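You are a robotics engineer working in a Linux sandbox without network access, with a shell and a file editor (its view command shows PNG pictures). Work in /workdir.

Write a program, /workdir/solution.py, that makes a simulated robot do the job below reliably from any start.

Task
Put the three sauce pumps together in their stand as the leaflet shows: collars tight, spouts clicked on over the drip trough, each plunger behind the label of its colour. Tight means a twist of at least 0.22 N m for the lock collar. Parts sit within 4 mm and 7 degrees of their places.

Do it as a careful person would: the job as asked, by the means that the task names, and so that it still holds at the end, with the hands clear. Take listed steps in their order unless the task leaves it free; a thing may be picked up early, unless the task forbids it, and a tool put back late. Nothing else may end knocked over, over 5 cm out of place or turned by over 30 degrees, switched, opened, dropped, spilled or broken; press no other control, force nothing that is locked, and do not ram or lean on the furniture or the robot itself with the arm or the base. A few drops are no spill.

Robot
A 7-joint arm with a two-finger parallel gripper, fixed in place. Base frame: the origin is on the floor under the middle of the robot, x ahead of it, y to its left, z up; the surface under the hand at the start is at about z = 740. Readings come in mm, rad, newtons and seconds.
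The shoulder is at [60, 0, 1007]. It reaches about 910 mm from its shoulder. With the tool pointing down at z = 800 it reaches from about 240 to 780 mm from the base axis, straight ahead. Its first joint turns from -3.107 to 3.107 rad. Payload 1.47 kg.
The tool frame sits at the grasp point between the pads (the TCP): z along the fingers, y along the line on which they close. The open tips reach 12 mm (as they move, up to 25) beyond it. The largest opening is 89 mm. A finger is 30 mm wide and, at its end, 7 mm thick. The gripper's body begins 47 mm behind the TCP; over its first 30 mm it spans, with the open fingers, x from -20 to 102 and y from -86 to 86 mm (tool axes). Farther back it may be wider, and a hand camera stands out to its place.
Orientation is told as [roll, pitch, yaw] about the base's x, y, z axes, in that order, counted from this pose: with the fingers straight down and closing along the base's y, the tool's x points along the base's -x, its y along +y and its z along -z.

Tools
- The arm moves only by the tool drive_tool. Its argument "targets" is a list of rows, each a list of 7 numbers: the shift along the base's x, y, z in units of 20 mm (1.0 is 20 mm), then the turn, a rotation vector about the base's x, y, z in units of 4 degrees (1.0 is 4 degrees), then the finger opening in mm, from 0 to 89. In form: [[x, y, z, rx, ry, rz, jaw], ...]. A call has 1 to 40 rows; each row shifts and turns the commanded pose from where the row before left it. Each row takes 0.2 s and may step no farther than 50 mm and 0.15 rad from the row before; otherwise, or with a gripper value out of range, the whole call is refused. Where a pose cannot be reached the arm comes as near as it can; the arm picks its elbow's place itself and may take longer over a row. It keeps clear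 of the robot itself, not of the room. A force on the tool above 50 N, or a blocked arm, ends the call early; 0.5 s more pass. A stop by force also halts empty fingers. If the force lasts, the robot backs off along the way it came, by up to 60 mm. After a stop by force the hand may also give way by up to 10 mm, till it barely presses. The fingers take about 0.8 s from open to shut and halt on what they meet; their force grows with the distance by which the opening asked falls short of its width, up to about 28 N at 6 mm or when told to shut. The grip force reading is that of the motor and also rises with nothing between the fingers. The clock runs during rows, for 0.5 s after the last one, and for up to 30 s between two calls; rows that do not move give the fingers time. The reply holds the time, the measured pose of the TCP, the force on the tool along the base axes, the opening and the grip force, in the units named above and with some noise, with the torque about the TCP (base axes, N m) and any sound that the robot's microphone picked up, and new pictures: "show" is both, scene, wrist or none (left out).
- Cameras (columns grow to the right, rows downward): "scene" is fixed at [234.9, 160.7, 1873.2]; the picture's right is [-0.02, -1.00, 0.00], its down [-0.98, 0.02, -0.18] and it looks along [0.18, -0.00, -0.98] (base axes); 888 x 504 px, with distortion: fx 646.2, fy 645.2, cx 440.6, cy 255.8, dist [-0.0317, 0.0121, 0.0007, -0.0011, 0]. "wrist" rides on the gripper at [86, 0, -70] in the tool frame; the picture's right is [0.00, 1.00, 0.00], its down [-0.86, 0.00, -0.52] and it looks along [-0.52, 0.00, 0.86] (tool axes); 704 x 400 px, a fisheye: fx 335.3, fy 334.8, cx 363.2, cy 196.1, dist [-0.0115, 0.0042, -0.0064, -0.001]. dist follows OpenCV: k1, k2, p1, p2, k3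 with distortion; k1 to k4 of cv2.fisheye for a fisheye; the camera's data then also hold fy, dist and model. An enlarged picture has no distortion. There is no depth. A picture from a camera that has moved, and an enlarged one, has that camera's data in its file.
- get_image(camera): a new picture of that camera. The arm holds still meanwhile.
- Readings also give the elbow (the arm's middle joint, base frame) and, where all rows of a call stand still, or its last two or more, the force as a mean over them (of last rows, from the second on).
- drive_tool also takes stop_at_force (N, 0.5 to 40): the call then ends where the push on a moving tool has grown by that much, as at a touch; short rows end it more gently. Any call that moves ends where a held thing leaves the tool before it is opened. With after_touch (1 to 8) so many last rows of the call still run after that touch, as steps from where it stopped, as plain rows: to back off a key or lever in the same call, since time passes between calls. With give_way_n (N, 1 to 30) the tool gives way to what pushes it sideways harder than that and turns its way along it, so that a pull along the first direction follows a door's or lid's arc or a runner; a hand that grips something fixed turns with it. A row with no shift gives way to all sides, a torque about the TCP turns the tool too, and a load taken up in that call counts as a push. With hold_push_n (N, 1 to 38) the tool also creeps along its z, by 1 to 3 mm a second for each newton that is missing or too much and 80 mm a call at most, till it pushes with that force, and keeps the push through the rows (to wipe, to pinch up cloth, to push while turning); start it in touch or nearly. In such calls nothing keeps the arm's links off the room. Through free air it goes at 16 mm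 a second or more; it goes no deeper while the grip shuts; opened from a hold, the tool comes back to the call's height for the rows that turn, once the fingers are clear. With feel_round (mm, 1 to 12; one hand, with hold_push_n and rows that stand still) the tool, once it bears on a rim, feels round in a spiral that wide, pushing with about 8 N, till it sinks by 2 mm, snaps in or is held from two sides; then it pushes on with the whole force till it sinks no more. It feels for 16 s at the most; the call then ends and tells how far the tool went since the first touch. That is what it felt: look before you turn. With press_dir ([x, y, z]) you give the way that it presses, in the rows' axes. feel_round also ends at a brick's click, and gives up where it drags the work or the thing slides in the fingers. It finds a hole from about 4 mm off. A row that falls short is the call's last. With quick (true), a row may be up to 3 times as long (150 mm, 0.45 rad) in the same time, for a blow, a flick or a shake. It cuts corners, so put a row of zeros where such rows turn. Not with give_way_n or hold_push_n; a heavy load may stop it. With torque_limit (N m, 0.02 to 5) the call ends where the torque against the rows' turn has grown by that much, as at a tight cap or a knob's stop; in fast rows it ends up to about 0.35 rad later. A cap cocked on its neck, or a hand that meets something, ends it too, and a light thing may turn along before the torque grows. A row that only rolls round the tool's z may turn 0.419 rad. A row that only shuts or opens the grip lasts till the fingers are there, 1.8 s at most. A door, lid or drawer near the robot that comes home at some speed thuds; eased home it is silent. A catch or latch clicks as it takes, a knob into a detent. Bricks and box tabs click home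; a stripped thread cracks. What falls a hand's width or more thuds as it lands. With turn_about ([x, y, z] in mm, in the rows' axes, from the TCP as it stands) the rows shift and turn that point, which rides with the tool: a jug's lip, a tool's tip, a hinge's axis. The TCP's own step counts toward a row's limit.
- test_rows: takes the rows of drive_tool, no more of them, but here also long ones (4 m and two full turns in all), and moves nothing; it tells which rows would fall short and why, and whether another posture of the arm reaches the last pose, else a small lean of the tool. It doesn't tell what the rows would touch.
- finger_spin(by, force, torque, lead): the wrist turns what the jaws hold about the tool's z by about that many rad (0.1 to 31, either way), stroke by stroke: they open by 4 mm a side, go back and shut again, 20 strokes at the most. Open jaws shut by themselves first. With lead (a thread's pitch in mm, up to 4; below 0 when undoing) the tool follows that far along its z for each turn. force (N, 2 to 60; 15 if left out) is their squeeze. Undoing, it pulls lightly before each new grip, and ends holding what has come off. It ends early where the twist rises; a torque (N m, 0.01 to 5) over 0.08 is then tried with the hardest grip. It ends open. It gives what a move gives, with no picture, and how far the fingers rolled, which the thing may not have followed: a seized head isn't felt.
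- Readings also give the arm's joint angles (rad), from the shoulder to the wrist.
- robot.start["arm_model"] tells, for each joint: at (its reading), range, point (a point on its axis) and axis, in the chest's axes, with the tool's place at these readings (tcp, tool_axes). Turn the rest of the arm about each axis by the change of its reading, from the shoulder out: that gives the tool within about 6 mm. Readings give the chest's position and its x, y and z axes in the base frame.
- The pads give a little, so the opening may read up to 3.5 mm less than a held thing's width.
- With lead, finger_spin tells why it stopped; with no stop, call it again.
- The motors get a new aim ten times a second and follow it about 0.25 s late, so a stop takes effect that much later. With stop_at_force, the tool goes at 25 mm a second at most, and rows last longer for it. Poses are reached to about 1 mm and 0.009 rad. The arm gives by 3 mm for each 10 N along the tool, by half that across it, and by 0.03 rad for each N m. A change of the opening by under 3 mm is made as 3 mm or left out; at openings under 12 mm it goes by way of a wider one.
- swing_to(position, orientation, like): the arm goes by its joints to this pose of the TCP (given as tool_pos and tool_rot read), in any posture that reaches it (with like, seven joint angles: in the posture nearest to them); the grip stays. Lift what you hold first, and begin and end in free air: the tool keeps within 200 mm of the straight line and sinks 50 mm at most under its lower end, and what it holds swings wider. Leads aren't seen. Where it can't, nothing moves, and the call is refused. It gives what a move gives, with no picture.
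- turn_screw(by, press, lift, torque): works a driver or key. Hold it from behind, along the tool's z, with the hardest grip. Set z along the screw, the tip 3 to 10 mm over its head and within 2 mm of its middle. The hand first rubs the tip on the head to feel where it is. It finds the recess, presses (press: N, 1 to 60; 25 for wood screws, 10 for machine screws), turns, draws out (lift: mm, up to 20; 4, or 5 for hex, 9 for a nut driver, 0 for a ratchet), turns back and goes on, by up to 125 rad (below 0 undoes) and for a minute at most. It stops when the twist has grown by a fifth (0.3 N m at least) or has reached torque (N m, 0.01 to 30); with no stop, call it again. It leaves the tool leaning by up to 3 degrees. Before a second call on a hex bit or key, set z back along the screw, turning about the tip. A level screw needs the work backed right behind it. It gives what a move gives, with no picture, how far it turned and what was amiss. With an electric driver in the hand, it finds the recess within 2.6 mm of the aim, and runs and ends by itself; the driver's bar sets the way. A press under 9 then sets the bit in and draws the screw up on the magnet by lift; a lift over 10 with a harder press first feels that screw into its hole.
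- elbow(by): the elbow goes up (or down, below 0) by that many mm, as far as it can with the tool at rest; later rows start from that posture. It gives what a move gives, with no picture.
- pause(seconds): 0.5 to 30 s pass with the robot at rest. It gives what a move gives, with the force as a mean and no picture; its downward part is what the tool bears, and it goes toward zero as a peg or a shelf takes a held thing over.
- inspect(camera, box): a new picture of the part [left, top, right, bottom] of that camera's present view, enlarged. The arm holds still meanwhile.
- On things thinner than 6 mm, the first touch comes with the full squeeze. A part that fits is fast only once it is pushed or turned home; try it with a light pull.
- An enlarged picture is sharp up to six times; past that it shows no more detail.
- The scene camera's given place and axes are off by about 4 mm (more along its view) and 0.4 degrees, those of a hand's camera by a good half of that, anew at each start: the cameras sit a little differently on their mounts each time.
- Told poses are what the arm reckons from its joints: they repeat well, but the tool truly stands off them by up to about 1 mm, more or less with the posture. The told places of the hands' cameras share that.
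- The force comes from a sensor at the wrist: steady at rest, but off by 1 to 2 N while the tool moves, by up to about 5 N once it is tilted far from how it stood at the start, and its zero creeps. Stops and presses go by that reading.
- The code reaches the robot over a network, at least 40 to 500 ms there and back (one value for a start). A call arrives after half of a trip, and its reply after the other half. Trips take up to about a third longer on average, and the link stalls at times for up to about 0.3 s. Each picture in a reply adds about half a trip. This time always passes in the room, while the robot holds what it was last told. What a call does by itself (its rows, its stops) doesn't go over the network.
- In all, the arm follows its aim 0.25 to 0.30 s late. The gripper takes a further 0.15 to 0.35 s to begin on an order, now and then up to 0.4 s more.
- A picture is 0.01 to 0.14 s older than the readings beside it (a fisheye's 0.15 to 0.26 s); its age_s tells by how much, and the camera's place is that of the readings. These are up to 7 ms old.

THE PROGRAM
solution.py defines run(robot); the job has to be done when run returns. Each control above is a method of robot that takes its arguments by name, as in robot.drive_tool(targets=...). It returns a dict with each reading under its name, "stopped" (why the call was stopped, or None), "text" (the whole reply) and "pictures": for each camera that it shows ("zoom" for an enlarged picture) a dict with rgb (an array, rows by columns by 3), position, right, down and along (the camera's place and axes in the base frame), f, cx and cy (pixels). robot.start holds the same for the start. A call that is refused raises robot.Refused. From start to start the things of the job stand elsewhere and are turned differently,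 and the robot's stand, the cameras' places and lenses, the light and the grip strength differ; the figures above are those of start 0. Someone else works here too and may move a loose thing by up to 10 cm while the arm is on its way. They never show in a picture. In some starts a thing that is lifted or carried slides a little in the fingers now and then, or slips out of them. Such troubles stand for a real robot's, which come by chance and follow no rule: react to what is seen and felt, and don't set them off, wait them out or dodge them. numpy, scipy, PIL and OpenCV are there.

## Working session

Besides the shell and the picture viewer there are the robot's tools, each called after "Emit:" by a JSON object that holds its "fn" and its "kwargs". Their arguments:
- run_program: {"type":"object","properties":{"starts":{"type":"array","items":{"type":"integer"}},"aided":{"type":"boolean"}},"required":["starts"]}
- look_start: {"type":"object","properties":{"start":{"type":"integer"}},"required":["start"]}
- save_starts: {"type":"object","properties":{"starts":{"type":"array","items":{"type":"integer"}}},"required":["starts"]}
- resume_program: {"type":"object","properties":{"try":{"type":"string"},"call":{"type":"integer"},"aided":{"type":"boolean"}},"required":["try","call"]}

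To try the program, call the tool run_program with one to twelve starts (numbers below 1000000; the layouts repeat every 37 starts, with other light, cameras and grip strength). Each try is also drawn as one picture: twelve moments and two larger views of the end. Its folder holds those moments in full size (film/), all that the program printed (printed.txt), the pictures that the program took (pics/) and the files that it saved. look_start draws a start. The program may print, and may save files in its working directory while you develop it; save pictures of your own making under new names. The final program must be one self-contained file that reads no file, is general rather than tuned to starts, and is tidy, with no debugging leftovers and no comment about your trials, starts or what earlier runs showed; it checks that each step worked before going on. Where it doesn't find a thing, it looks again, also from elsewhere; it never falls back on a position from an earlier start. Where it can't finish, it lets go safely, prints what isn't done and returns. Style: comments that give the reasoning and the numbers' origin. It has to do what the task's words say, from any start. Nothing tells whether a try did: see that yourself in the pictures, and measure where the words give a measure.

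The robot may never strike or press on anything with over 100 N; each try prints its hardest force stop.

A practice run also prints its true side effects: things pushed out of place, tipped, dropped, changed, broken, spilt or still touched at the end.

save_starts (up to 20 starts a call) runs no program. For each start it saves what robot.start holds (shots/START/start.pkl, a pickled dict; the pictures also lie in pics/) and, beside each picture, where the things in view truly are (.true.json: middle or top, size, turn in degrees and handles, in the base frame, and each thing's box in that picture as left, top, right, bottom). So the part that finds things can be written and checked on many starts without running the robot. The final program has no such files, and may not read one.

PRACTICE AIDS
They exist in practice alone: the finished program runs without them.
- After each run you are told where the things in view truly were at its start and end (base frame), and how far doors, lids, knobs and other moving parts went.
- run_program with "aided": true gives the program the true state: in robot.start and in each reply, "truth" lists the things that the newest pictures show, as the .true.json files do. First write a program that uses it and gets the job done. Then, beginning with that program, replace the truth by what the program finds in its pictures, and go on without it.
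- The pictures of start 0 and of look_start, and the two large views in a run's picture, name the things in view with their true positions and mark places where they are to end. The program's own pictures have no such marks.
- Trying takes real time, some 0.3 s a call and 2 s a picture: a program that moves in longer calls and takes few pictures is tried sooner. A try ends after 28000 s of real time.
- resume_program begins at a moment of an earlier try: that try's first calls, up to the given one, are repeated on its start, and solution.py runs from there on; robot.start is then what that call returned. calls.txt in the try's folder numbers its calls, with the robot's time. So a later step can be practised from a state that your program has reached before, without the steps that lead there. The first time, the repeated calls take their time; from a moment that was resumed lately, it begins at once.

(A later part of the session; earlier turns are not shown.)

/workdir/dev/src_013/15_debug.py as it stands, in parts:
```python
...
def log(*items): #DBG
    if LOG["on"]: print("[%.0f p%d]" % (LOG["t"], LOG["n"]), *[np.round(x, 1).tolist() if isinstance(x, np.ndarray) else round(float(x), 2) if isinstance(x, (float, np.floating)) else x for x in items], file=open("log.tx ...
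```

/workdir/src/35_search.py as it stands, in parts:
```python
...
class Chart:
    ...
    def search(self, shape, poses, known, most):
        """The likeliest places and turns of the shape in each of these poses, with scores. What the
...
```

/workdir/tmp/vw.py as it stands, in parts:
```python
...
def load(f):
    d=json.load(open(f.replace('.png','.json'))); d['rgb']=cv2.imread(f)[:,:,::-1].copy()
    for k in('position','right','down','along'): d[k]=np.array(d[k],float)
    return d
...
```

```bash
cd /workdir && cat tmp/lib.py tmp/p2.py tmp/p3.py tmp/d2.py tmp/tr.py; ls runs
```

```text
import sys,glob,json,os,pickle,importlib.util
sys.path.insert(0,'/workdir/tmp')
import numpy as np, cv2
np.set_printoptions(precision=2,suppress=True,linewidth=200)
_src=''.join(open(f).read() for f in sorted(glob.glob('/workdir/src/*.py')))
open('/workdir/tmp/_sol.py','w').write(_src)
import _sol as S
from _sol import *
import vw
from vw import hcat,vcat,load
def draw(view,items,size=None,gamma=1.0,others=()):
    im=np.ascontiguousarray((255*(view.rgb[:,:,::-1]/255)**gamma).astype(np.uint8))
    k=1 if size is None else size/im.shape[1]
    if size: im=cv2.resize(im,None,fx=k,fy=k,interpolation=cv2.INTER_CUBIC if k>1 else cv2.INTER_AREA)
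    for shape,T in items:
        t=Traces(view,view.camera,shape,T,1.5,others)
        if not t.count: continue
        g,tr=t.nearest(np.zeros(t.count),0.6)
        for q,w in zip(t.pixels,tr):
            cv2.circle(im,tuple(int(round(((c+.5)*k-.5)*16)) for c in q),16,(0,255,0) if w>.4 else (0,0,255),-1,cv2.LINE_AA,4)
    return im
def rect(views,T,u,v,ur,vr,s,tick=10,gamma=1,o=(0,0,0)):
    """mean rectified picture in the frame T"""
    ims=[];us=np.arange(ur[0],ur[1],1/s); vs=np.arange(vr[1],vr[0],-1/s)
    P=apply(T,np.array(o,float)+us[None,:,None]*np.array(u,float)+vs[:,None,None]*np.array(v,float))
    acc=0;n=1e-6
    for w in views:
        q=w.project(P); m=w.within(q)[...,None]; acc=acc+m*w.sample(w.rgb,q); n=n+m
    im=np.ascontiguousarray((255*np.clip(acc/n/255,0,1)**gamma).astype(np.uint8)[:,:,::-1])
    ov=im.copy()
    tu=range(int(np.ceil(ur[0]/tick))*tick,int(ur[1])+1,tick); tv=range(int(np.ceil(vr[0]/tick))*tick,int(vr[1])+1,tick)
    for t in tu: x=int(round((t-ur[0])*s)); cv2.line(ov,(x,0),(x,im.shape[0]),(0,255,255),1)
    for t in tv: y=int(round((vr[1]-t)*s)); cv2.line(ov,(0,y),(im.shape[1],y),(0,255,255),1)
    im=cv2.addWeighted(im,.7,ov,.3,0)
    for t in tu: cv2.putText(im,str(t),(int((t-ur[0])*s)+1,12),0,.38,(0,0,255),1)
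    for t in tv: cv2.putText(im,str(t),(0,int((vr[1]-t)*s)-2),0,.38,(0,0,255),1)
    return im
def section(views,T,a,b,zs,out=(0,0,0),width=6,mn=.25):
    """edges crossing the line a-b (xy): for each, position along the line and height where the views agree"""
    a,b=np.array([*a,0.]),np.array([*b,0.]); L=norm(b-a); u=(b-a)/L; n=np.cross(Z,u)
    s=np.arange(0,L,.1); zs=np.arange(*zs,.25); acc=0;cnt=1e-6
    for w in views:
        P=a+s[None,:,None]*u+zs[:,None,None]*Z
        qs=[w.project(apply(T,P+k*n)) for k in np.linspace(-width/2,width/2,7)]
        pr=np.mean([w.sample(np.log(w.rgb+25),q) for q in qs],0); sc=w.focal[0]/norm(apply(T,a)-w.eye)
        g=norm(np.gradient(cv2.GaussianBlur(pr,(0,0),1.5,sigmaY=.01),axis=1),axis=-1)*10/sc; m=w.within(qs[3])
        acc=acc+m*g/(g+.06); cnt=cnt+m
    E=acc/cnt
    from scipy.ndimage import maximum_filter
    pk=(E==maximum_filter(E,(17,9)))&(E>mn)
    ax=np.argmax(np.abs(u))
    return sorted((round(float(a[ax]+s[j]*u[ax]),1),float(zs[i]),round(float(E[i,j]),2)) for i,j in zip(*np.nonzero(pk)))
def views_of(run,sel=None,jaw=89):
    fs=sorted(glob.glob(f'/workdir/runs/{run}/pics/*zoom.png'))
    if sel is not None: fs=fs[sel] if isinstance(sel,slice) else [f for f in fs if int(os.path.basename(f).split('_')[0]) in sel]
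    out=[]
    for f in fs:
        v=View(load(f),np.eye(4)); v.tool=v.told@inv(CAMERA); v.jaw=jaw; v.hand=[s.at(v.tool) for s in hand_solids(jaw)]; out.append(v)
    return out
SH={s.name:s for s in COUNTS}
class Run:
    def __init__(s,run):
        s.run=run; s.looks=pickle.load(open(f'/workdir/runs/{run}/looks.pkl','rb')); s.files=sorted(glob.glob(f'/workdir/runs/{run}/pics/*zoom.png'),key=lambda f:int(os.path.basename(f).split('_')[0]))
    def view(s,n,fix=None):
        k=s.looks[n-1]; v=View(load(s.files[n-1]),k['fix'] if fix is None else fix,k['tool'],k['jaw']); return v
    def world(s,n):
        k=s.looks[n-1]; w=World.__new__(World); w.white=k['white']; w.table=k['table']; w.things=[]; w.held=None; w.refuted=[]
        for name,T,c,seated,held in k['things']:
            t=Thing(SH[name],T,c); w.things.append(t)
            if seated: t.seat=Seat(t.shape,w.things[0],inv(w.things[0].T)@T,0)
            if held: w.held=t
        return w
    def show(s,n,size=640,model=False,gamma=1.0):
        v=s.view(n); w=s.world(n); im=draw(v,[(t.shape,t.T) for t in w.things] if model else [],size,gamma)
        cv2.putText(im,f'{s.run[-3:]} p{n}',(4,16),0,.55,(0,255,255),2); return im
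def crop(v,p,half,size=400,items=(),gamma=1.0,others=()):
    q=v.project(np.array([p],float))[0]; r=half*v.focal[0]/norm(np.array(p)-v.eye); k=size/(2*r)
    M=np.array([[k,0,size/2-k*q[0]],[0,k,size/2-k*q[1]]]); im=cv2.warpAffine((255*(v.rgb[:,:,::-1]/255)**gamma).astype(np.uint8),M,(size,size),flags=cv2.INTER_CUBIC)
    for shape,T in items:
        t=Traces(v,v.camera,shape,T,1.5,others)
        if not t.count: continue
        g,tr=t.nearest(np.zeros(t.count),0.6)
        for u,w in zip(t.pixels,tr): cv2.circle(im,tuple(int(round(c*16)) for c in M@[*u,1]),16,(0,255,0) if w>.4 else (0,0,255),-1,cv2.LINE_AA,4)
    return im
from lib import *
import time
SH={s.name:s for s in COUNTS}
def setup(run,st,things=None):
    d=pickle.load(open(f'shots/{st%37}/start.pkl','rb'))
    class R: start=d
    j=Job(R); j.labels=['red','yellow','brown']
    j.world.things=[Thing(SH[n],T,c) for n,T,c in things or pickle.load(open(f'tmp/world_{run}.pkl','rb'))]
    return j
def teleport(j,goal,jaw=None,down=True):
    arm,thing=j.arm,j.world.held
    balls=hand_balls(arm.width)
    if thing: balls=np.vstack([balls,np.insert(apply(inv(j.grip.G),thing.shape.skin),3,0.,axis=1)])
    way=route(arm,goal,balls,j.world.solids(),TABLE+(60 if thing else 150))
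    put(j,goal); return way
def put(j,T):
    j.arm.T=T; j.arm.joints=j.arm.chain.solve([T])[0][0]
def sim(j):
    for _ in range(30):
        seats=j.open_seats()
        if not seats: return True
        t0=time.time()
        try: plan,thing,seat=j.choose([t for t in j.world.loose() if t.shape is seats[0].shape],seats)
        except Trouble as e: print('FAIL',e); return False
        t1=time.time()
        teleport(j,shifted(plan.take@pose(-BACK*Z),HIGH*Z)); put(j,shifted(plan.take,20*Z)); j.arm.width=plan.grip.width
        j.world.held=thing; j.grip=plan.grip
        way=teleport(j,shifted(plan.leave,(seat.depth+22)*Z)); put(j,plan.leave@pose(-BACK*Z))
        j.world.held=None; thing.T=seat.T; thing.seat=seat if seat.final else None
        log('      cpu',t1-t0,time.time()-t1,len(way),'zmax',way[:,2,3].max())
if __name__=='__main__':
    S.LOG['on']=2
    for st in sys.argv[1:]:
        print('=====',st); sim(setup(f'012_start{st}',int(st)))
from p2 import *
def top(j,extra=(),c=None,span=900,s=1.0):
    W=j.world; c=W.of(STAND)[0].middle if c is None else c
    n=int(span*s); im=np.full((n,n,3),255,np.uint8)
    px=lambda P:np.column_stack([(c[1]-P[:,1])*s+n/2,(c[0]-P[:,0])*s+n/2]).astype(np.int32)
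    for sol in sorted(W.solids(),key=lambda x:x.skin()[:,2].max()):
        P=sol.skin(); h=int(np.clip((P[:,2].max()-740)*1.3,0,220))
        hull=cv2.convexHull(px(P)); cv2.fillPoly(im,[hull],(230-h,230-h//2,230-h)); cv2.polylines(im,[hull],True,(0,0,0))
    for B in extra:
        for b,q in zip(B,px(B)): cv2.circle(im,tuple(map(int,q)),int(b[3]*s),(0,0,255))
    for r in (300,500,700): cv2.circle(im,tuple(map(int,px(j.arm.chain.shoulder[None])[0])),int(r*s),(255,0,0))
    return im
def why(j,thing,T,most=12):
    st=j.stances(thing,T); names={}
    out=[]
    for k,g in enumerate(st.grips):
        ok=np.isfinite(st.costs[k])
        if not ok.any(): continue
        best=(-99,)
        for tool in st.tools[k,ok]:
            ways=np.array([tool@pose(-d*Z) for d in (0,20,50)]); B=carried(ways,hand_balls(g.jaw(3.5))); B2=carried(np.array([shifted(tool,d*Z) for d in (0,12,25,50,80)]),hand_balls(g.width)); B=np.vstack([B,B2]); B[:,FINGER_BALLS:,3]+=3.5
            worst=min(((s.distance(B[...,:3])-B[...,3]).min(),n,int((s.distance(B[...,:3])-B[...,3]).min(0).argmin())) for n,s in [(t.name,s) for t in j.world.things if t is not thing for s in t.solids]+[('table',TABLE_TOP)])
            best=max(best,worst+(round(angle(tool[:3,2],-Z)),round(j.arm.chain.split(tool)[2])))
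        out.append((round(best[0],1),*best[1:],'k',k,'w',g.width,'th',round(angle(-Z,g.G[:3,2]))))
    print(thing.name,len(out),'reachable of',len(st.grips))
    for o in sorted(out,reverse=True)[:most]: print('   ',*o)
if __name__=='__main__':
    S.LOG['on']=False; ims=[]
    for st in sys.argv[1:]:
        j=setup(f'012_start{st}',int(st)); sim(j); seats=j.open_seats()
        for t in j.world.loose():
            if t.shape is seats[0].shape:
                print(st,t.middle,j.arm.chain.split(t.T)[0],t.T[:3,2]); why(j,t,t.T,6); why(j,t,seats[0].T,6)
        ims.append(top(j,span=1000,s=.65))
    cv2.imwrite('tmp/m1.png',hcat(ims))
from lib import *
import time,re
from tr import things
def check(W,start):
    names={'sauce stand':STAND,'sauce jar':JAR,'pump lid':LID,'pump barrel':BARREL,'drip trough':TROUGH,'lock collar':COLLAR,'pump spout':SPOUT}
    out=[]
    for t in things(start%37):
        sh=names.get(t['name'],PLUNGER if 'plunger' in t['name'] else None)
        if sh is None: continue
        c=[x for x in W.of(sh) if sh is not PLUNGER or x.name==t['name']]
        if not c: out.append(t['name']+' MISSING'); continue
        x=min(c,key=lambda x:norm(x.middle-t['centre'])); d=x.middle-t['centre']
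        dy=wrap(heading(x.T[:3,0])-t['yaw']-90) if sh.period==360 else 0
        if norm(d[:2])>3 or abs(d[2])>2.5 or abs(dy)>3: out.append(f"{x.name} {d.round()} {dy:.0f}")
    return out
if __name__=='__main__':
  S.LOG["on"]=2 if len(sys.argv)==2 else False
  S.LOG["all"]=len(sys.argv)==2
  for run in sys.argv[1:]:
    V=views_of(run,slice(0,6)); fx=np.load(f'tmp/fix_{run}.npy')
    for v in V: v.camera=v.told@fx
    W=World(V)
    t=time.time(); C=[Chart(v,W.white,v.eye,440) for v in V if W.inside(v.eye)>-120]; W.take_stock(C)
    print(run,'%.0fs'%(time.time()-t),{k.name:len(W.of(k)) for k in COUNTS if len(W.of(k))!=COUNTS[k]},check(W,int(run.split('start')[1])))
    pickle.dump([(t.shape.name,t.T,t.colour) for t in W.things],open(f'tmp/world_{run}.pkl','wb'))
    cv2.imwrite(f'tmp/w_{run}.png',hcat([draw(v,[(t.shape,t.T) for t in W.things],600) for v in V if v.shows(np.array([t.middle for t in W.things])).sum()>5][:4]))
import resource; print(resource.getrusage(0).ru_maxrss//1024,'MB')
import json,pickle,numpy as np
def things(i):
    out=[]
    for c in ('scene','wrist'):
        for t in json.load(open(f'shots/{i}/pics/000_{c}.true.json'))['things']:
            if not any(t['name']==o['name'] and t['centre']==o['centre'] for o in out): out.append(t)
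    return out
if __name__=='__main__':
  for i in range(37):
    T=things(i); d=pickle.load(open(f'shots/{i}/start.pkl','rb'))
    s=d['pictures']['scene']; w=d['pictures']['wrist']
    tr=[t for t in T if t['name']=='drip trough']
    st=[t for t in T if t['name']=='sauce stand']
    print(i,'tool',d['tool_pos'],'chest',d['chest position'][2],'cam',s['position'],round(s['f']),s['rgb'].shape[:2],s['model'],'w',round(w['f']),w['rgb'].shape[:2],w['model'][:4],'tr',tr and (tr[0]['centre'],tr[0]['yaw']),'st',st and (st[0]['centre'],st[0]['yaw']))
002_start1
004_start24
005_start0
006_start0
007_start0
008_start0
009_start9
010_start9
011_start46
012_start1
012_start16
012_start19
012_start22
012_start3
012_start4
013_start37
013_start40
013_start41
013_start56
013_start59
013_start83
```

View /workdir/start0/pics/000_scene.png

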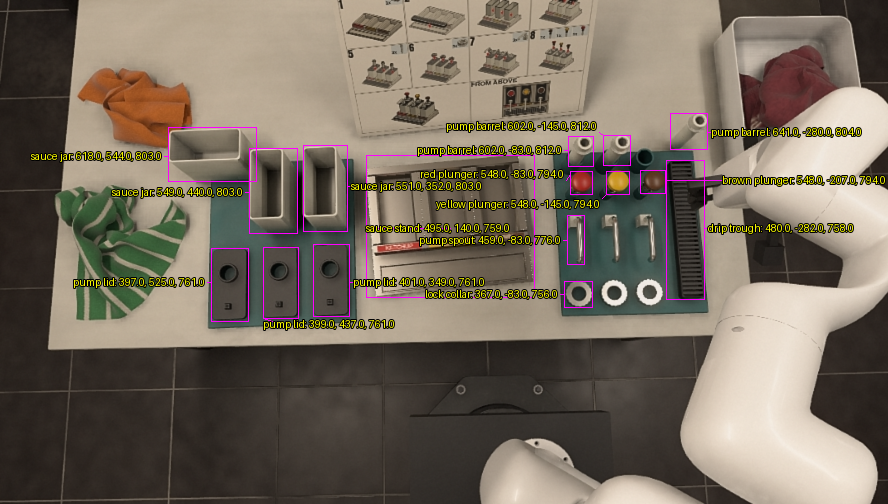

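```bash
cd /workdir && cat runs/013_start83/log.txt | cut -c1-200 | head -230; ls runs/013_start83; cat runs/013_start83/printed.txt | head -30
```

```text
[24 p7] found stand [440.7, -28.4, 760.2] 1.0 0.5
[24 p7] found leaflet [811.3, -153.6, 875.3] 1.0 0.89
[46 p10] stand [440.4, -26.8, 741.2] -0.11 0.76 fix [-1.6, 0.8, 2.4] ['brown', 'yellow', 'brown']
[46 p10] found tray [428.2, -336.1, 771.6] 1.0 0.5
[46 p10] found basket [655.1, -632.2, 785.1] 1.0 0.82
[46 p10] found jar [527.9, 183.0, 799.7] 1.0 0.7
[46 p10] found jar [503.9, 283.7, 799.9] 1.0 0.69
[46 p10] found jar [504.2, 372.7, 799.6] 1.0 0.62
[46 p10] found lid [353.3, 284.2, 758.7] 1.0 0.7
[46 p10] found lid [353.4, 196.0, 758.9] 1.0 0.7
[46 p10] found lid [353.7, 371.9, 758.5] 1.0 0.68
[46 p10] found mat [429.8, 283.0, 745.2] 1.0 0.52
[46 p10] found drip trough [429.2, -433.1, 753.9] 1.0 0.65
[46 p10] found brown plunger [496.3, -234.3, 790.0] 1.0 0.87
[46 p10] found yellow plunger [497.2, -296.8, 790.9] 1.0 0.85
[46 p10] found brown plunger [497.8, -358.1, 790.5] 1.0 0.7
[46 p10] found barrel [551.4, -233.8, 809.2] 1.0 0.81
[46 p10] found barrel [551.5, -296.0, 809.2] 1.0 0.8
[46 p10] found barrel [551.8, -358.5, 808.8] 1.0 0.79
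[46 p10] found collar [315.2, -357.8, 751.9] 1.0 0.95
[46 p10] found collar [315.3, -294.9, 751.9] 1.0 0.94
[46 p10] found collar [311.4, -220.1, 752.3] 1.0 0.8
[46 p10] found spout [408.6, -233.3, 773.6] 1.0 0.81
[46 p10] found spout [408.4, -358.4, 773.6] 1.0 0.73
[46 p10] found spout [408.5, -296.5, 773.7] 1.0 0.68
[46 p10] plan drip trough [430.3, -433.6, 758.8] final [355.4, -26.6, 749.3] 5.6 w 40 54.0 lean 14.62 14.93 twist 49.35 -83.8
[80 p11] refined drip trough 0.74 [428.2, -434.1, 758.0] [-2.1, -0.5, -0.9] 0.09
[80 p11]     near brown plunger None [0.0, 0.0, 0.0]
[80 p11]     near yellow plunger None [0.0, 0.0, 0.0]
[80 p11]     near brown plunger 0.78 [1.0, -0.7, 1.6]
[80 p11]     near barrel None [0.0, 0.0, 0.0]
[80 p11]     near barrel None [0.0, 0.0, 0.0]
[80 p11]     near collar 0.86 [-2.6, 0.5, -0.4]
[80 p11]     near collar 0.75 [-1.5, 0.2, -0.2]
[80 p11]     near spout None [0.0, 0.0, 0.0]
[80 p11]     near spout 0.88 [-1.3, -1.2, -1.1]
[80 p11]     near spout 0.8 [1.7, -1.7, 0.7]
[80 p11] plan drip trough [428.2, -434.1, 758.0] final [355.4, -26.6, 749.3] 5.11 w 40 54.0 lean 15.09 14.93 twist 49.04 -83.8
[82 p12] refined drip trough 0.76 [428.2, -434.0, 758.2] [0.0, 0.1, 0.3] 0.04
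[82 p12] plan drip trough [428.2, -434.0, 758.2] final [355.4, -26.6, 749.3] 5.02 w 40 54.0 lean 15.03 14.93 twist 49.07 -83.8
[91 p12] gripped [0.6, -0.5, 0.6] 40.0 [-0.5, -0.1, 0.9]
[100 p13] load drip trough 0.62 0.62 [1.3, 0.6, -0.3] [0.3, 0.2, 0.1]
[100 p13] base stand 0.81 [-0.1, 0.9, 1.0] 0.14
[107 p13]   arm [355.6, -30.7, 781.3] 40.0 [1.0, -0.1, -0.3] stopped in row 7: the force on the tool changed by as much as was aske []
[107 p13] lowered 0.33 [-0.4, 0.4, 0.3] [1.0, -0.1, -0.3]
[111 p14] sits? drip trough 0.7 [-0.3, 0.8, -0.9] 0.27 0.37
[111 p14] plan jar [527.5, 182.9, 802.5] final [475.3, -115.9, 748.6] 1.0 w 56 70.0 lean 0.44 0.24 twist 8.52 15.67
[117 p15] refined jar 0.7 [528.1, 182.1, 803.4] [0.6, -0.8, 1.0] 0.5
[117 p15]     near jar 0.66 [1.3, -0.9, 1.2]
[117 p15]     near jar None [0.0, 0.0, 0.0]
[117 p15]     near lid 0.82 [1.4, -0.7, 0.1]
[117 p15]     near lid 0.74 [0.6, -0.6, 0.3]
[117 p15] plan jar [528.1, 182.1, 803.4] final [475.3, -115.9, 748.6] 0.4 w 56 70.0 lean 0.5 0.24 twist 8.56 15.67
[119 p16] refined jar 0.65 [528.8, 182.2, 803.9] [0.7, 0.1, 0.5] 0.49
[119 p16] plan jar [528.8, 182.2, 803.9] final [475.3, -115.9, 748.6] 0.4 w 56 70.0 lean 0.49 0.24 twist 8.63 15.67
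[128 p16] gripped [-0.1, -0.1, 0.2] 56.0 [-0.4, 0.3, 0.2]
[134 p17] load jar 0.59 0.59 [0.4, 1.8, -0.0] [0.4, -0.4, 0.0]
[134 p17] base stand 0.68 [-1.5, 0.1, 1.0] 0.49
[142 p17]   arm [474.9, -114.0, 855.0] 56.0 [-0.6, -0.7, 0.3] stopped in row 7: the force on the tool changed by as much as was aske []
[142 p17] lowered 0.64 [0.2, -0.4, 0.6] [-0.6, -0.7, 0.3]
[146 p18] sits? jar 0.68 [-0.2, -0.7, -0.1] 0.28 -0.15
[146 p18] plan jar [503.9, 283.6, 802.7] final [473.8, -25.6, 748.8] 1.05 w 56 70.0 lean 0.14 0.37 twist -32.57 4.04
[150 p19] refined jar 0.6 [504.0, 282.6, 803.4] [0.1, -1.0, 0.8] 0.01
[150 p19]     near jar 0.56 [0.7, -1.1, 0.9]
[150 p19]     near lid 0.75 [1.3, -0.8, 0.7]
[150 p19]     near lid 0.75 [0.4, -0.9, 0.1]
[150 p19]     near lid 0.73 [1.2, -1.0, 0.2]
[150 p19] plan jar [504.0, 282.6, 803.4] final [473.8, -25.6, 748.8] 0.45 w 56 70.0 lean 0.01 0.37 twist -32.57 4.04
[152 p20] refined jar 0.6 [504.6, 282.8, 803.7] [0.6, 0.2, 0.3] 0.12
[152 p20] plan jar [504.6, 282.8, 803.7] final [473.8, -25.6, 748.8] 0.45 w 56 70.0 lean 0.12 0.37 twist -32.58 4.04
[159 p20] gripped [-0.1, 0.2, 0.3] 56.0 [0.0, 0.3, 0.0]
[164 p21] load jar 0.61 0.61 [-0.6, 1.8, -0.0] [0.3, -0.2, 0.2]
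[164 p21] base stand None [0.0, 0.0, 0.0] 0.0
[173 p21]   arm [474.6, -24.1, 854.9] 56.0 [0.2, -0.1, 0.2] stopped in row 6: the force on the tool changed by as much as was aske []
[173 p21] lowered 1.34 [0.3, -0.4, 1.3] [0.2, -0.1, 0.2]
[176 p22] sits? jar 0.71 [0.7, -1.2, 0.7] 0.46 0.32
[176 p22] plan jar [504.0, 371.8, 802.6] final [473.0, 64.4, 748.0] 1.08 w 56 70.0 lean 0.13 0.0 twist -39.92 -8.36
[181 p23] refined jar 0.55 [504.2, 371.2, 802.9] [0.2, -0.6, 0.2] 0.26
[181 p23]     near lid 0.74 [1.2, -0.7, 0.1]
[181 p23]     near lid 0.8 [2.1, -0.7, 0.4]
[181 p23] plan jar [504.2, 371.2, 802.9] final [473.0, 64.4, 748.0] 0.48 w 56 70.0 lean 0.26 0.0 twist -40.01 -8.36
[184 p24] refined jar 0.57 [504.2, 370.8, 803.1] [0.0, -0.4, 0.3] 0.16
[184 p24] plan jar [504.2, 370.8, 803.1] final [473.0, 64.4, 748.0] 0.48 w 56 70.0 lean 0.16 0.0 twist -39.95 -8.36
[193 p24] gripped [0.1, -0.4, 0.2] 56.0 [0.3, -0.5, 0.6]
[198 p25] load jar 0.59 0.59 [0.1, 1.3, -0.4] [0.2, 0.1, 0.0]
[198 p25] base stand None [0.0, 0.0, 0.0] 0.0
[207 p25]   arm [473.0, 65.7, 855.0] 56.0 [1.8, -1.0, -0.6] stopped in row 7: the force on the tool changed by as much as was aske []
[207 p25] lowered 1.77 [0.1, -0.0, 1.8] [1.8, -1.0, -0.6]
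[210 p26] sits? jar 0.67 [1.0, -0.5, 0.4] 0.47 -0.23
[210 p26] plan lid [353.7, 284.3, 762.2] final [474.6, -115.5, 850.5] 4.85 w 60 74.0 lean 0.15 0.0 twist -43.98 16.08
[214 p27] refined lid 0.81 [353.9, 282.8, 761.4] [0.1, -1.4, -0.8] 0.04
[214 p27]     near lid 0.74 [-0.1, -1.1, -0.1]
[214 p27]     near lid 0.74 [0.7, -1.0, -0.2]
[214 p27] plan lid [353.9, 282.8, 761.4] final [474.6, -115.5, 850.5] 4.62 w 60 74.0 lean 0.04 0.0 twist -44.06 16.08
[216 p28] refined lid 0.77 [354.3, 283.0, 761.6] [0.4, 0.1, 0.2] 0.06
[216 p28] plan lid [354.3, 283.0, 761.6] final [474.6, -115.5, 850.5] 4.52 w 60 74.0 lean 0.06 0.0 twist -44.0 16.08
[226 p28] gripped [-0.3, 0.4, 0.9] 60.0 [0.1, 0.4, 0.0]
[233 p29] load lid 0.66 0.66 [0.8, 1.9, 0.9] [-0.1, -0.1, 0.1]
[233 p29] base jar None [0.0, 0.0, 0.0] 0.0
[241 p29]   arm [474.1, -114.8, 877.3] 60.0 [0.0, -0.1, 0.3] stopped in row 11: the force on the tool changed by as much as was ask []
[241 p29] lowered 0.59 [0.4, -1.1, 0.6] [0.0, -0.1, 0.3]
[244 p30] sits? lid 0.81 [0.0, -1.1, 0.5] 0.26 -0.22
[244 p30] plan lid [353.6, 371.8, 762.5] final [473.8, -25.6, 850.5] 4.89 w 60 74.0 lean 0.27 0.0 twist -51.44 4.04
[250 p31] refined lid 0.81 [354.8, 371.8, 761.8] [1.2, -0.0, -0.7] 0.07
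[250 p31]     near lid 0.81 [0.3, 3.5, 0.1]
[250 p31] plan lid [354.8, 371.8, 761.8] final [473.8, -25.6, 850.5] 4.55 w 60 74.0 lean 0.07 0.0 twist -51.66 4.04
[252 p32] refined lid 0.78 [354.7, 371.5, 761.7] [-0.1, -0.3, -0.1] 0.06
[252 p32] plan lid [354.7, 371.5, 761.7] final [473.8, -25.6, 850.5] 4.6 w 60 74.0 lean 0.06 0.0 twist -51.66 4.04
[260 p32] gripped [0.0, 0.4, -0.4] 60.0 [-0.2, -0.1, 0.3]
[267 p33] load lid 0.66 0.66 [-0.7, 1.9, -1.0] [0.2, -0.6, 0.1]
[267 p33] base jar None [0.0, 0.0, 0.0] 0.0
[275 p33]   arm [474.7, -24.2, 876.0] 60.0 [-0.4, 0.1, 0.2] stopped in row 10: the force on the tool changed by as much as was ask []
[275 p33] lowered 1.17 [0.4, -0.6, 1.2] [-0.4, 0.1, 0.2]
[279 p34] sits? lid 0.8 [0.3, -0.6, 0.7] 0.28 0.05
[279 p34] plan lid [354.0, 196.1, 762.3] final [473.0, 64.4, 850.5] 5.38 w 60 74.0 lean 0.12 0.0 twist -33.85 -8.36
[282 p35] refined lid 0.78 [354.4, 194.8, 761.5] [0.3, -1.4, -0.8] 0.06
[282 p35] plan lid [354.4, 194.8, 761.5] final [473.0, 64.4, 850.5] 5.11 w 60 74.0 lean 0.06 0.0 twist -33.62 -8.36
[284 p36] refined lid 0.78 [354.3, 194.8, 761.5] [-0.0, 0.0, -0.0] 0.05
[284 p36] plan lid [354.3, 194.8, 761.5] final [473.0, 64.4, 850.5] 5.1 w 60 74.0 lean 0.05 0.0 twist -33.6 -8.36
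[290 p36] gripped [-0.1, -0.1, -0.0] 60.0 [0.0, -0.1, 0.0]
[295 p37] load lid 0.67 0.67 [-0.4, 1.5, -0.3] [-0.1, -0.2, 0.1]
[295 p37] base jar None [0.0, 0.0, 0.0] 0.0
[303 p37]   arm [473.6, 65.8, 876.1] 60.0 [0.0, -0.3, 0.4] stopped in row 10: the force on the tool changed by as much as was ask []
[303 p37] lowered 0.58 [0.3, -0.1, 0.6] [0.0, -0.3, 0.4]
[306 p38] sits? lid 0.82 [0.6, -0.5, 0.4] 0.09 0.03
[306 p38] plan barrel [551.2, -296.1, 812.7] final [491.0, 64.6, 765.5] 1.14 w 24 38.0 lean 0.15 0.0 twist 1.08 6.94
[312 p39] refined barrel 0.83 [551.1, -296.7, 813.1] [-0.0, -0.6, 0.4] 0.18
[312 p39]     near brown plunger 0.92 [-0.8, 1.0, 0.3]
[312 p39]     near yellow plunger 0.93 [-1.5, 0.3, 0.9]
[312 p39]     near brown plunger 0.77 [-1.3, -0.7, 0.8]
[312 p39]     near barrel 0.79 [0.7, -1.5, -0.0]
[312 p39]     near barrel 0.77 [1.1, -0.1, 0.5]
[312 p39]     near spout 0.78 [1.6, -1.4, 1.1]
[312 p39]     near spout 0.74 [-0.1, -1.0, 0.5]
[312 p39]     near spout None [0.0, 0.0, 0.0]
[312 p39] plan barrel [551.1, -296.7, 813.1] final [491.0, 64.6, 765.5] 0.54 w 24 38.0 lean 0.18 0.0 twist 1.12 6.94
[315 p40] refined barrel 0.84 [551.5, -297.0, 813.2] [0.4, -0.3, 0.1] 0.19
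[315 p40] plan barrel [551.5, -297.0, 813.2] final [491.0, 64.6, 765.5] 0.54 w 24 38.0 lean 0.19 0.0 twist 1.11 6.94
[325 p40] gripped [-0.0, -0.1, 0.1] 24.1 [-0.1, -0.1, -0.1]
[332 p41] load barrel 0.88 0.88 [-0.9, 1.9, -0.4] [0.8, -0.1, -0.0]
[332 p41] base lid 0.87 [0.5, -0.5, 0.2] -0.02
[344 p41]   arm [494.7, 67.1, 909.8] 24.1 [-0.7, -0.2, 0.4] stopped in row 7: the force on the tool changed by as much as was aske []
[344 p41] lowered 1.65 [-0.0, 0.0, 1.6] [-0.7, -0.2, 0.4]
[347 p42] sits? barrel 0.91 [0.5, 0.6, 1.9] 0.37 -0.0
[347 p42] plan barrel [551.2, -234.0, 812.7] final [491.8, -25.4, 765.5] 1.14 w 24 38.0 lean 0.12 0.0 twist -4.51 3.85
[352 p43] refined barrel 0.85 [551.3, -235.0, 813.0] [0.0, -1.0, 0.3] 0.16
[352 p43]     near brown plunger 0.92 [-0.8, 0.3, 0.5]
[352 p43]     near yellow plunger 0.93 [-1.0, -1.2, 1.1]
[352 p43]     near brown plunger 0.69 [-1.2, -1.4, 0.5]
[352 p43]     near barrel 0.72 [0.3, 0.2, 0.1]
[352 p43]     near spout None [0.0, 0.0, 0.0]
[352 p43]     near spout 0.75 [-1.2, -1.4, -0.7]
[352 p43]     near spout 0.7 [0.8, -0.9, 0.4]
[352 p43] plan barrel [551.3, -235.0, 813.0] final [491.8, -25.4, 765.5] 0.54 w 24 38.0 lean 0.16 0.0 twist -4.42 3.85
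[355 p44] refined barrel 0.84 [551.4, -235.5, 813.5] [0.2, -0.5, 0.4] 0.21
[355 p44] plan barrel [551.4, -235.5, 813.5] final [491.8, -25.4, 765.5] 0.54 w 24 38.0 lean 0.21 0.0 twist -4.4 3.85
[365 p44] gripped [0.2, 0.5, -0.3] 24.1 [-0.1, -0.3, -0.1]
[371 p45] load barrel 0.88 0.88 [-0.8, 1.7, -0.5] [0.8, 0.1, -0.0]
[371 p45] base lid 0.89 [0.3, -0.2, 0.0] 0.06
[381 p45]   arm [496.6, -23.7, 909.7] 23.5 [-0.3, -0.3, 0.4] stopped in row 6: the force on the tool changed by as much as was aske []
[381 p45] lowered 1.73 [0.7, -0.1, 1.7] [-0.3, -0.3, 0.4]
[384 p46] sits? barrel 0.9 [1.1, -0.4, 1.9] 0.28 -0.0
[384 p46] plan barrel [551.4, -358.3, 812.5] final [492.6, -115.4, 765.5] 1.14 w 24 38.0 lean 0.06 0.0 twist 6.07 0.44
[389 p47] refined barrel 0.85 [551.0, -358.9, 813.1] [-0.4, -0.6, 0.6] 0.15
[389 p47]     near brown plunger 0.89 [-1.7, -0.0, 0.2]
[389 p47]     near yellow plunger 0.91 [-1.8, -0.1, 0.9]
[389 p47]     near brown plunger 0.77 [-1.1, -0.6, 0.8]
[389 p47]     near spout 0.78 [0.9, -0.5, 0.7]
[389 p47]     near spout 0.77 [-0.8, -0.3, -0.3]
[389 p47]     near spout 0.75 [0.9, -0.1, 0.7]
[389 p47] plan barrel [551.0, -358.9, 813.1] final [492.6, -115.4, 765.5] 0.54 w 24 38.0 lean 0.15 0.0 twist 6.13 0.44
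[392 p48] refined barrel 0.87 [551.4, -359.3, 813.4] [0.4, -0.4, 0.4] 0.18
[392 p48] plan barrel [551.4, -359.3, 813.4] final [492.6, -115.4, 765.5] 0.54 w 24 38.0 lean 0.18 0.0 twist 6.12 0.44
[403 p48] gripped [0.5, -0.2, 0.2] 24.1 [-0.1, 0.0, 2.2]
[409 p49] load barrel 0.87 0.87 [-0.9, 1.9, -0.2] [1.2, 0.3, -0.0]
[409 p49] base lid 0.87 [-0.0, -0.7, 0.3] -0.26
[420 p49]   arm [497.3, -114.7, 909.9] 24.1 [-0.2, -0.4, 0.1] stopped in row 6: the force on the tool changed by as much as was aske []
[420 p49] lowered 1.46 [0.3, 0.3, 1.5] [-0.2, -0.4, 0.1]
[424 p50] sits? barrel 0.91 [1.2, 0.4, 1.5] 0.38 0.0
[424 p50] plan collar [315.6, -357.7, 755.7] final [491.5, 64.1, 876.4] 2.5 w 45.6 59.6 lean 0.11 0.09 twist 9.46 7.05
[430 p51] refined collar 0.91 [315.5, -358.1, 755.3] [-0.1, -0.4, -0.4] 0.04
[430 p51]     near yellow plunger None [0.0, 0.0, 0.0]
[430 p51]     near brown plunger None [0.0, 0.0, 0.0]
[430 p51]     near collar 0.9 [0.1, -0.0, -0.3]
[430 p51]     near collar 0.85 [-1.2, 0.8, 0.0]
[430 p51]     near spout 0.68 [0.7, -3.2, 0.7]
[430 p51]     near spout 0.85 [-0.4, -0.8, -1.0]
[430 p51]     near spout 0.8 [1.3, -1.1, 1.1]
[430 p51] plan collar [315.5, -358.1, 755.3] final [491.5, 64.1, 876.4] 2.08 w 45.6 59.6 lean 0.04 0.09 twist 9.51 7.05
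[433 p52] refined collar 0.91 [315.2, -357.9, 755.5] [-0.3, 0.2, 0.2] 0.12
[433 p52] plan collar [315.2, -357.9, 755.5] final [491.5, 64.1, 876.4] 1.97 w 45.6 59.6 lean 0.12 0.09 twist 9.53 7.05
[443 p52] gripped [0.9, 0.8, 0.5] 44.1 [0.1, -0.4, -0.2]
[450 p53] load collar 0.91 0.91 [-0.8, 1.6, -1.4] [0.2, -0.4, -0.0]
[450 p53] base lid 0.91 [0.0, -0.5, 0.5] -0.44
[458 p53]   arm [491.6, 64.9, 902.9] 44.1 [0.1, -0.4, 0.6] stopped in row 7: the force on the tool changed by as much as was aske []
[458 p53] lowered 0.33 [-0.1, -0.5, 0.3] [0.1, -0.4, 0.6]
[462 p54] sits? collar 0.83 [0.7, -0.2, 0.8] 0.9 -0.0
[531 p54]   arm [492.5, 63.8, 900.1] 66.4 [-0.1, -0.1, -0.3] the twist at the wrist rose to the torque asked for []
[531 p54] spun 12.69 [1.1, 0.2, -4.4] the twist at the wrist rose to the torque asked for
[534 p55] collar 0.87 [1.2, -0.9, 0.6] 0.45
[534 p55] plan collar [315.5, -295.3, 755.6] final [492.0, -25.5, 876.2] 2.79 w 45.6 59.6 lean 0.16 0.03 twist 4.1 3.91
[540 p56] refined collar 0.91 [315.4, -296.7, 755.2] [-0.1, -1.4, -0.4] 0.04
[540 p56]     near brown plunger None [0.0, 0.0, 0.0]
[540 p56]     near yellow plunger None [0.0, 0.0, 0.0]
[540 p56]     near brown plunger None [0.0, 0.0, 0.0]
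[540 p56]     near collar 0.87 [-0.6, -0.4, -0.4]
[540 p56]     near spout 0.84 [1.0, -2.5, 0.7]
[540 p56]     near spout None [0.0, 0.0, 0.0]
[540 p56]     near spout 0.85 [0.8, -2.0, 0.6]
[540 p56] plan collar [315.4, -296.7, 755.2] final [492.0, -25.5, 876.2] 2.4 w 45.6 59.6 lean 0.04 0.03 twist 4.25 3.91
[544 p57] refined collar 0.9 [315.4, -295.9, 755.4] [-0.0, 0.9, 0.2] 0.08
[544 p57] plan collar [315.4, -295.9, 755.4] final [492.0, -25.5, 876.2] 2.32 w 45.6 59.6 lean 0.08 0.03 twist 4.17 3.91
[551 p57] gripped [0.1, 0.2, -0.0] 44.1 [0.2, 0.2, 0.2]
[557 p58] load collar 0.9 0.9 [-0.8, 1.9, -1.8] [0.1, -0.4, -0.1]
[557 p58] base lid 0.95 [-0.0, -0.4, 0.3] -0.06
[562 p58]   arm [498.2, -24.1, 902.5] 44.1 [-0.3, -0.2, 0.4] stopped in row 7: the force on the tool changed by as much as was aske []
[562 p58] lowered 0.54 [0.5, -0.1, 0.5] [-0.3, -0.2, 0.4]
[566 p59] sits? collar 0.85 [1.5, -0.1, 1.4] 1.09 -0.01
[634 p59]   arm [492.5, -25.4, 899.5] 66.4 [-0.4, -0.4, -0.7] the twist at the wrist rose to the torque asked for []
[634 p59] spun 12.71 [0.5, 0.6, -4.8] the twist at the wrist rose to the torque asked for
[637 p60] collar 0.87 [0.6, -1.4, 1.3] 1.15
[637 p60] plan collar [311.3, -220.6, 755.8] final [492.6, -116.2, 876.5] 3.55 w 45.6 59.6 lean 0.42 0.08 twist 11.14 0.28
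[642 p61] refined collar 0.86 [310.6, -221.8, 755.0] [-0.7, -1.2, -0.8] 0.06
[642 p61]     near brown plunger None [0.0, 0.0, 0.0]
[642 p61]     near yellow plunger None [0.0, 0.0, 0.0]
[642 p61]     near spout 0.9 [-0.6, -1.2, -0.3]
[642 p61]     near spout None [0.0, 0.0, 0.0]
[642 p61]     near spout None [0.0, 0.0, 0.0]
[642 p61] plan collar [310.6, -221.8, 755.0] final [492.6, -116.2, 876.5] 3.96 w 45.6 59.6 lean 14.97 15.0 twist 56.38 0.27
[645 p62] refined collar 0.85 [309.9, -222.0, 755.4] [-0.7, -0.2, 0.3] 0.15
calls.txt
film
film.png
log.txt
looks.pkl
pics
printed.txt
solution.py
The collar slipped out of the fingers; looking again
The spout slipped out of the fingers; looking again
The spout is not where it was; looking again
The spout is not where it was; looking again
The spout is not where it was; looking again
The spout is not where it was; looking again
The spout is not where it was; looking again
The spout is not where it was; looking again
The spout is not where it was; looking again
The spout is not where it was; looking again
The spout is not where it was; looking again
The spout is not where it was; looking again
```

```bash
cd /workdir && cat tmp/a4.py; grep -h -A8 "load spout" runs/013_start{56,59}/log.txt | cut -c1-170 | head -30; echo; grep -h -A4 "load .*plunger" runs/013_start*/log.txt | grep -v "arm \[" | cut -c1-150 | head -40; echo; grep -h firmer runs/013*/log.txt; python3 - <<'E'
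import glob,re,json
import numpy as np
for f in sorted(glob.glob('runs/013*/log.txt')):
    for l in open(f):
        m=re.search(r'load (.*?) ([\d.]+) ([\d.]+) (\[.*?\]) (\[.*?\])',l)
        if m:
            d=np.array(json.loads(m[4])); r=np.array(json.loads(m[5]))
            if np.abs(d[[0,2]]).max()>3 or np.abs(r).max()>2.5: print(f,l.strip())
import pickle
d=pickle.load(open('shots/0/start.pkl','rb'))
m=d['arm_model']; print(np.array(m['point']),m['tcp'],m['range'])
E
```

```text
from lib import *
S.LOG['on']=False
r=Run('013_start40'); fix=r.looks[7]['fix']; w=r.world(8); v=r.view(4,fix)
T=pose((106,707,748),turn(Z,43.3)); T,s=fit(JAR,T,[v],[4,4,.5,.3,.3,3]); print(s)
r2=Run('013_start83'); w2=r2.world(17); j=min(w2.of(JAR),key=lambda t:norm(t.middle[:2]-(528,182))); w3=r2.world(16); j=min(w3.of(JAR),key=lambda t:norm(t.middle[:2]-(528,182)))
ims=[crop(v,(130,680,830),120,420),crop(v,(130,680,830),120,420,[(JAR,T)]),crop(r2.view(15),j.middle,120,420,[(JAR,j.T)])]
T2,s=fit(JAR,j.T,[r2.view(16)],[2,2,.5,.3,.3,1]); print(s)
w4=r2.world(29); v4=r2.view(29); jj=min(w4.of(JAR),key=lambda t:norm(t.middle[:2]-(474,-114)))
ims2=[draw(r2.view(16),[(JAR,T2)],420),draw(v4,[(JAR,jj.T)],420,others=w4.solids([jj])+w4.held.solids),draw(r2.view(21),[(STAND,w4.of(STAND)[0].T)],420,others=r2.world(21).solids([r2.world(21).things[0]])[7:]+r2.world(21).held.solids)]
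cv2.imwrite('tmp/m1.png',vcat([hcat(ims),hcat(ims2)]))
[776 p70] load spout 0.51 0.9 [-1.8, -0.7, 7.6] [0.1, 29.4, -0.2]
[776 p70] base lid 0.9 [-0.2, -3.3, 0.7] 1.39
[783 p70]   arm [272.5, 425.7, 913.8] 20.2 [0.6, -1.1, 1.4] stopped in row 9: the force on the tool changed by as much as was aske []
[783 p70] firmer [0.5, 0.6, 4.6] [0.6, -1.1, 1.4]
[784 p70]   arm [272.5, 425.8, 913.7] 20.2 [0.8, -0.6, 1.6] stopped in row 3: the force on the tool changed by as much as was aske []
[784 p70] lowered 4.47 [0.5, 0.7, 4.5] [0.8, -0.6, 1.6]
[786 p70] TROUBLE the spout stuck 4 mm above its seat
[788 p71] load spout 0.85 0.85 [-1.1, -0.3, 0.7] [-0.3, -0.0, -0.0]
[788 p71] base lid 0.78 [-0.9, -1.5, 1.3] -1.18
[794 p71]   arm [272.4, 425.1, 913.7] 20.2 [0.9, -0.6, 1.7] stopped in row 9: the force on the tool changed by as much as was aske []
[794 p71] lowered 3.46 [0.6, 0.4, 3.5] [0.9, -0.6, 1.7]
[796 p71]   arm [272.6, 425.3, 913.4] 20.2 [0.9, -0.6, 1.4] stopped in row 6: the force on the tool changed by as much as was aske []
[798 p71]   arm [273.8, 426.2, 911.0] 20.2 [1.0, -0.9, 0.3] stopped in row 7: the force on the tool changed by as much as was aske ['heard: snap']
[798 p71] click True [273.8, 426.2, 911.0]
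[802 p72] sits? spout 0.94 [1.0, 0.8, -0.9] 0.19 -0.07
[802 p72] plan spout [496.0, 153.7, 775.7] final [327.4, 359.4, 867.3] 3.99 w 20 34.0 lean 19.41 15.1 twist 23.27 -16.08
--
[825 p75] load spout 0.95 0.95 [-0.5, -1.0, 0.2] [-0.6, 0.9, 0.0]
[825 p75] base lid 0.92 [-0.4, -2.8, 0.9] 1.6
[832 p75]   arm [318.6, 346.2, 902.7] 20.2 [0.7, -0.6, 0.1] stopped in row 11: the force on the tool changed by as much as was ask []
[832 p75] lowered -0.1 [0.8, -0.1, -0.1] [0.7, -0.6, 0.1]
[834 p75]   arm [318.9, 347.1, 902.8] 20.2 [0.3, -0.6, 0.9] stopped in row 5: the force on the tool changed by as much as was aske []
[836 p75]   arm [318.5, 346.9, 901.3] 20.2 [1.3, 0.0, -0.1] stopped in row 7: the force on the tool changed by as much as was aske ['heard: snap']
[836 p75] click True [318.5, 346.9, 901.3]
[839 p76] sits? spout 0.84 [1.1, 0.3, -1.9] 1.03 0.15
[839 p76] plan spout [540.1, 109.4, 774.0] final [381.4, 287.1, 867.7] 4.21 w 20 34.0 lean 21.05 15.15 twist 29.54 -4.52
--
[860 p79] load spout 0.95 0.95 [-0.1, -1.0, 0.1] [-0.6, 0.9, 0.1]
[860 p79] base lid 0.9 [0.1, -1.7, 0.8] 1.89
[867 p79]   arm [372.3, 275.0, 902.4] 20.2 [0.6, -0.4, 0.3] stopped in row 11: the force on the tool changed by as much as was ask []

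[895 p80] load brown plunger 0.94 0.94 [-0.0, 0.7, 0.4] [-0.1, -0.9, 0.0]
[895 p80] base barrel 0.97 [-0.1, 0.2, -0.4] 0.01
[905 p80] lowered 0.92 [0.5, 0.1, 0.9] [0.0, 0.1, 0.0]
[908 p81] sits? brown plunger 0.82 [0.2, 0.3, 1.9] 0.37 -0.0
--
[929 p84] load yellow plunger 0.9 0.9 [-0.8, -0.4, 0.2] [0.5, -1.0, -0.0]
[929 p84] base barrel 0.97 [-0.0, 0.8, -0.3] 0.0
[938 p84] lowered 0.96 [0.1, 0.2, 1.0] [-0.6, 0.1, 0.3]
[942 p85] sits? yellow plunger 0.98 [0.5, 0.2, 2.0] 0.32 -0.0
--
[896 p83] load brown plunger 0.89 0.89 [0.9, -0.8, -0.0] [-1.0, -0.5, -0.0]
[896 p83] base barrel 0.98 [0.3, 0.8, 0.2] -0.0
[902 p83] lowered 2.48 [-0.0, 0.3, 2.5] [0.8, -0.4, -0.3]
[905 p84] sits? brown plunger 0.73 [-0.1, 1.0, 4.0] 0.13 -0.0
--
[926 p87] load yellow plunger 0.93 0.93 [0.2, -0.6, 0.4] [-1.7, -0.7, -0.0]
[926 p87] base barrel 0.97 [0.2, 0.3, 0.3] -0.0
[935 p87] lowered 3.31 [0.8, 0.9, 3.3] [0.8, -0.6, -0.8]
[938 p88] sits? yellow plunger 0.98 [0.3, 1.8, 4.0] 0.14 -0.0

[297 p34] firmer [-0.2, 0.2, 6.2] [-0.4, 0.3, -0.6]
[339 p38] firmer [0.5, -0.6, 5.2] [-0.2, 0.5, -0.3]
[357 p39] firmer [-0.2, 0.7, 5.7] [-0.5, 0.3, 0.7]
[375 p40] firmer [0.2, 0.2, 4.7] [-0.6, -0.3, 1.0]
[586 p58] firmer [-0.3, -0.1, 11.3] [-0.6, 0.0, 0.5]
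[596 p59] firmer [-0.0, 0.3, 11.2] [-0.3, 0.2, 0.6]
[607 p60] firmer [0.6, 0.1, 11.7] [0.0, -0.1, 0.3]
[617 p61] firmer [-0.4, -0.1, 11.5] [-0.3, -0.2, 1.1]
[628 p62] firmer [-0.2, 0.4, 11.3] [-0.2, 0.3, 0.1]
[638 p63] firmer [-0.2, 0.2, 11.6] [-0.6, -0.6, 0.2]
[649 p64] firmer [0.1, 0.1, 11.6] [-0.6, -0.2, 0.2]
[660 p65] firmer [0.5, -0.0, 11.9] [-0.2, 0.0, 0.0]
[670 p66] firmer [0.1, 0.1, 21.6] [-0.3, 0.2, -0.1]
[682 p67] firmer [-0.3, 0.1, 6.8] [-0.6, 0.3, -0.3]
[82 p10] firmer [0.3, 0.9, 6.1] [1.0, 0.4, -0.2]
[304 p38] firmer [0.5, 0.6, 9.0] [0.7, -0.2, 0.2]
[783 p70] firmer [0.5, 0.6, 4.6] [0.6, -1.1, 1.4]
runs/013_start40/log.txt [142 p18] load jar 0.4 0.51 [1.7, -1.0, -8.1] [-0.7, -0.5, -0.6]
runs/013_start56/log.txt [290 p34] load lid 0.32 0.37 [3.6, 1.9, 3.0] [-0.6, 2.3, 0.8]
runs/013_start56/log.txt [363 p40] load barrel 0.78 0.82 [-2.0, -0.2, 1.9] [-0.8, 4.6, 0.0]
runs/013_start56/log.txt [591 p59] load collar 0.83 0.86 [-0.2, 1.0, -0.6] [0.4, -3.9, -0.1]
runs/013_start59/log.txt [776 p70] load spout 0.51 0.9 [-1.8, -0.7, 7.6] [0.1, 29.4, -0.2]
[[  60.     0.     0. ]
 [  60.     0.     0. ]
 [  50.9    5.3  292.8]
 [  96.   -21.4  294.7]
 [ 397.4 -200.4  273.4]
 [ 397.4 -200.4  273.4]
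 [ 462.7 -239.2  176.4]] [462.7, -239.2, 26.6] [[-3.05433, 3.05433], [-2.02458, 2.05949], [-3.05433, 3.05433], [-0.05236, 3.15905], [-3.05433, 3.05433], [-1.65806, 3.10669], [-3.05433, 3.05433]]
```

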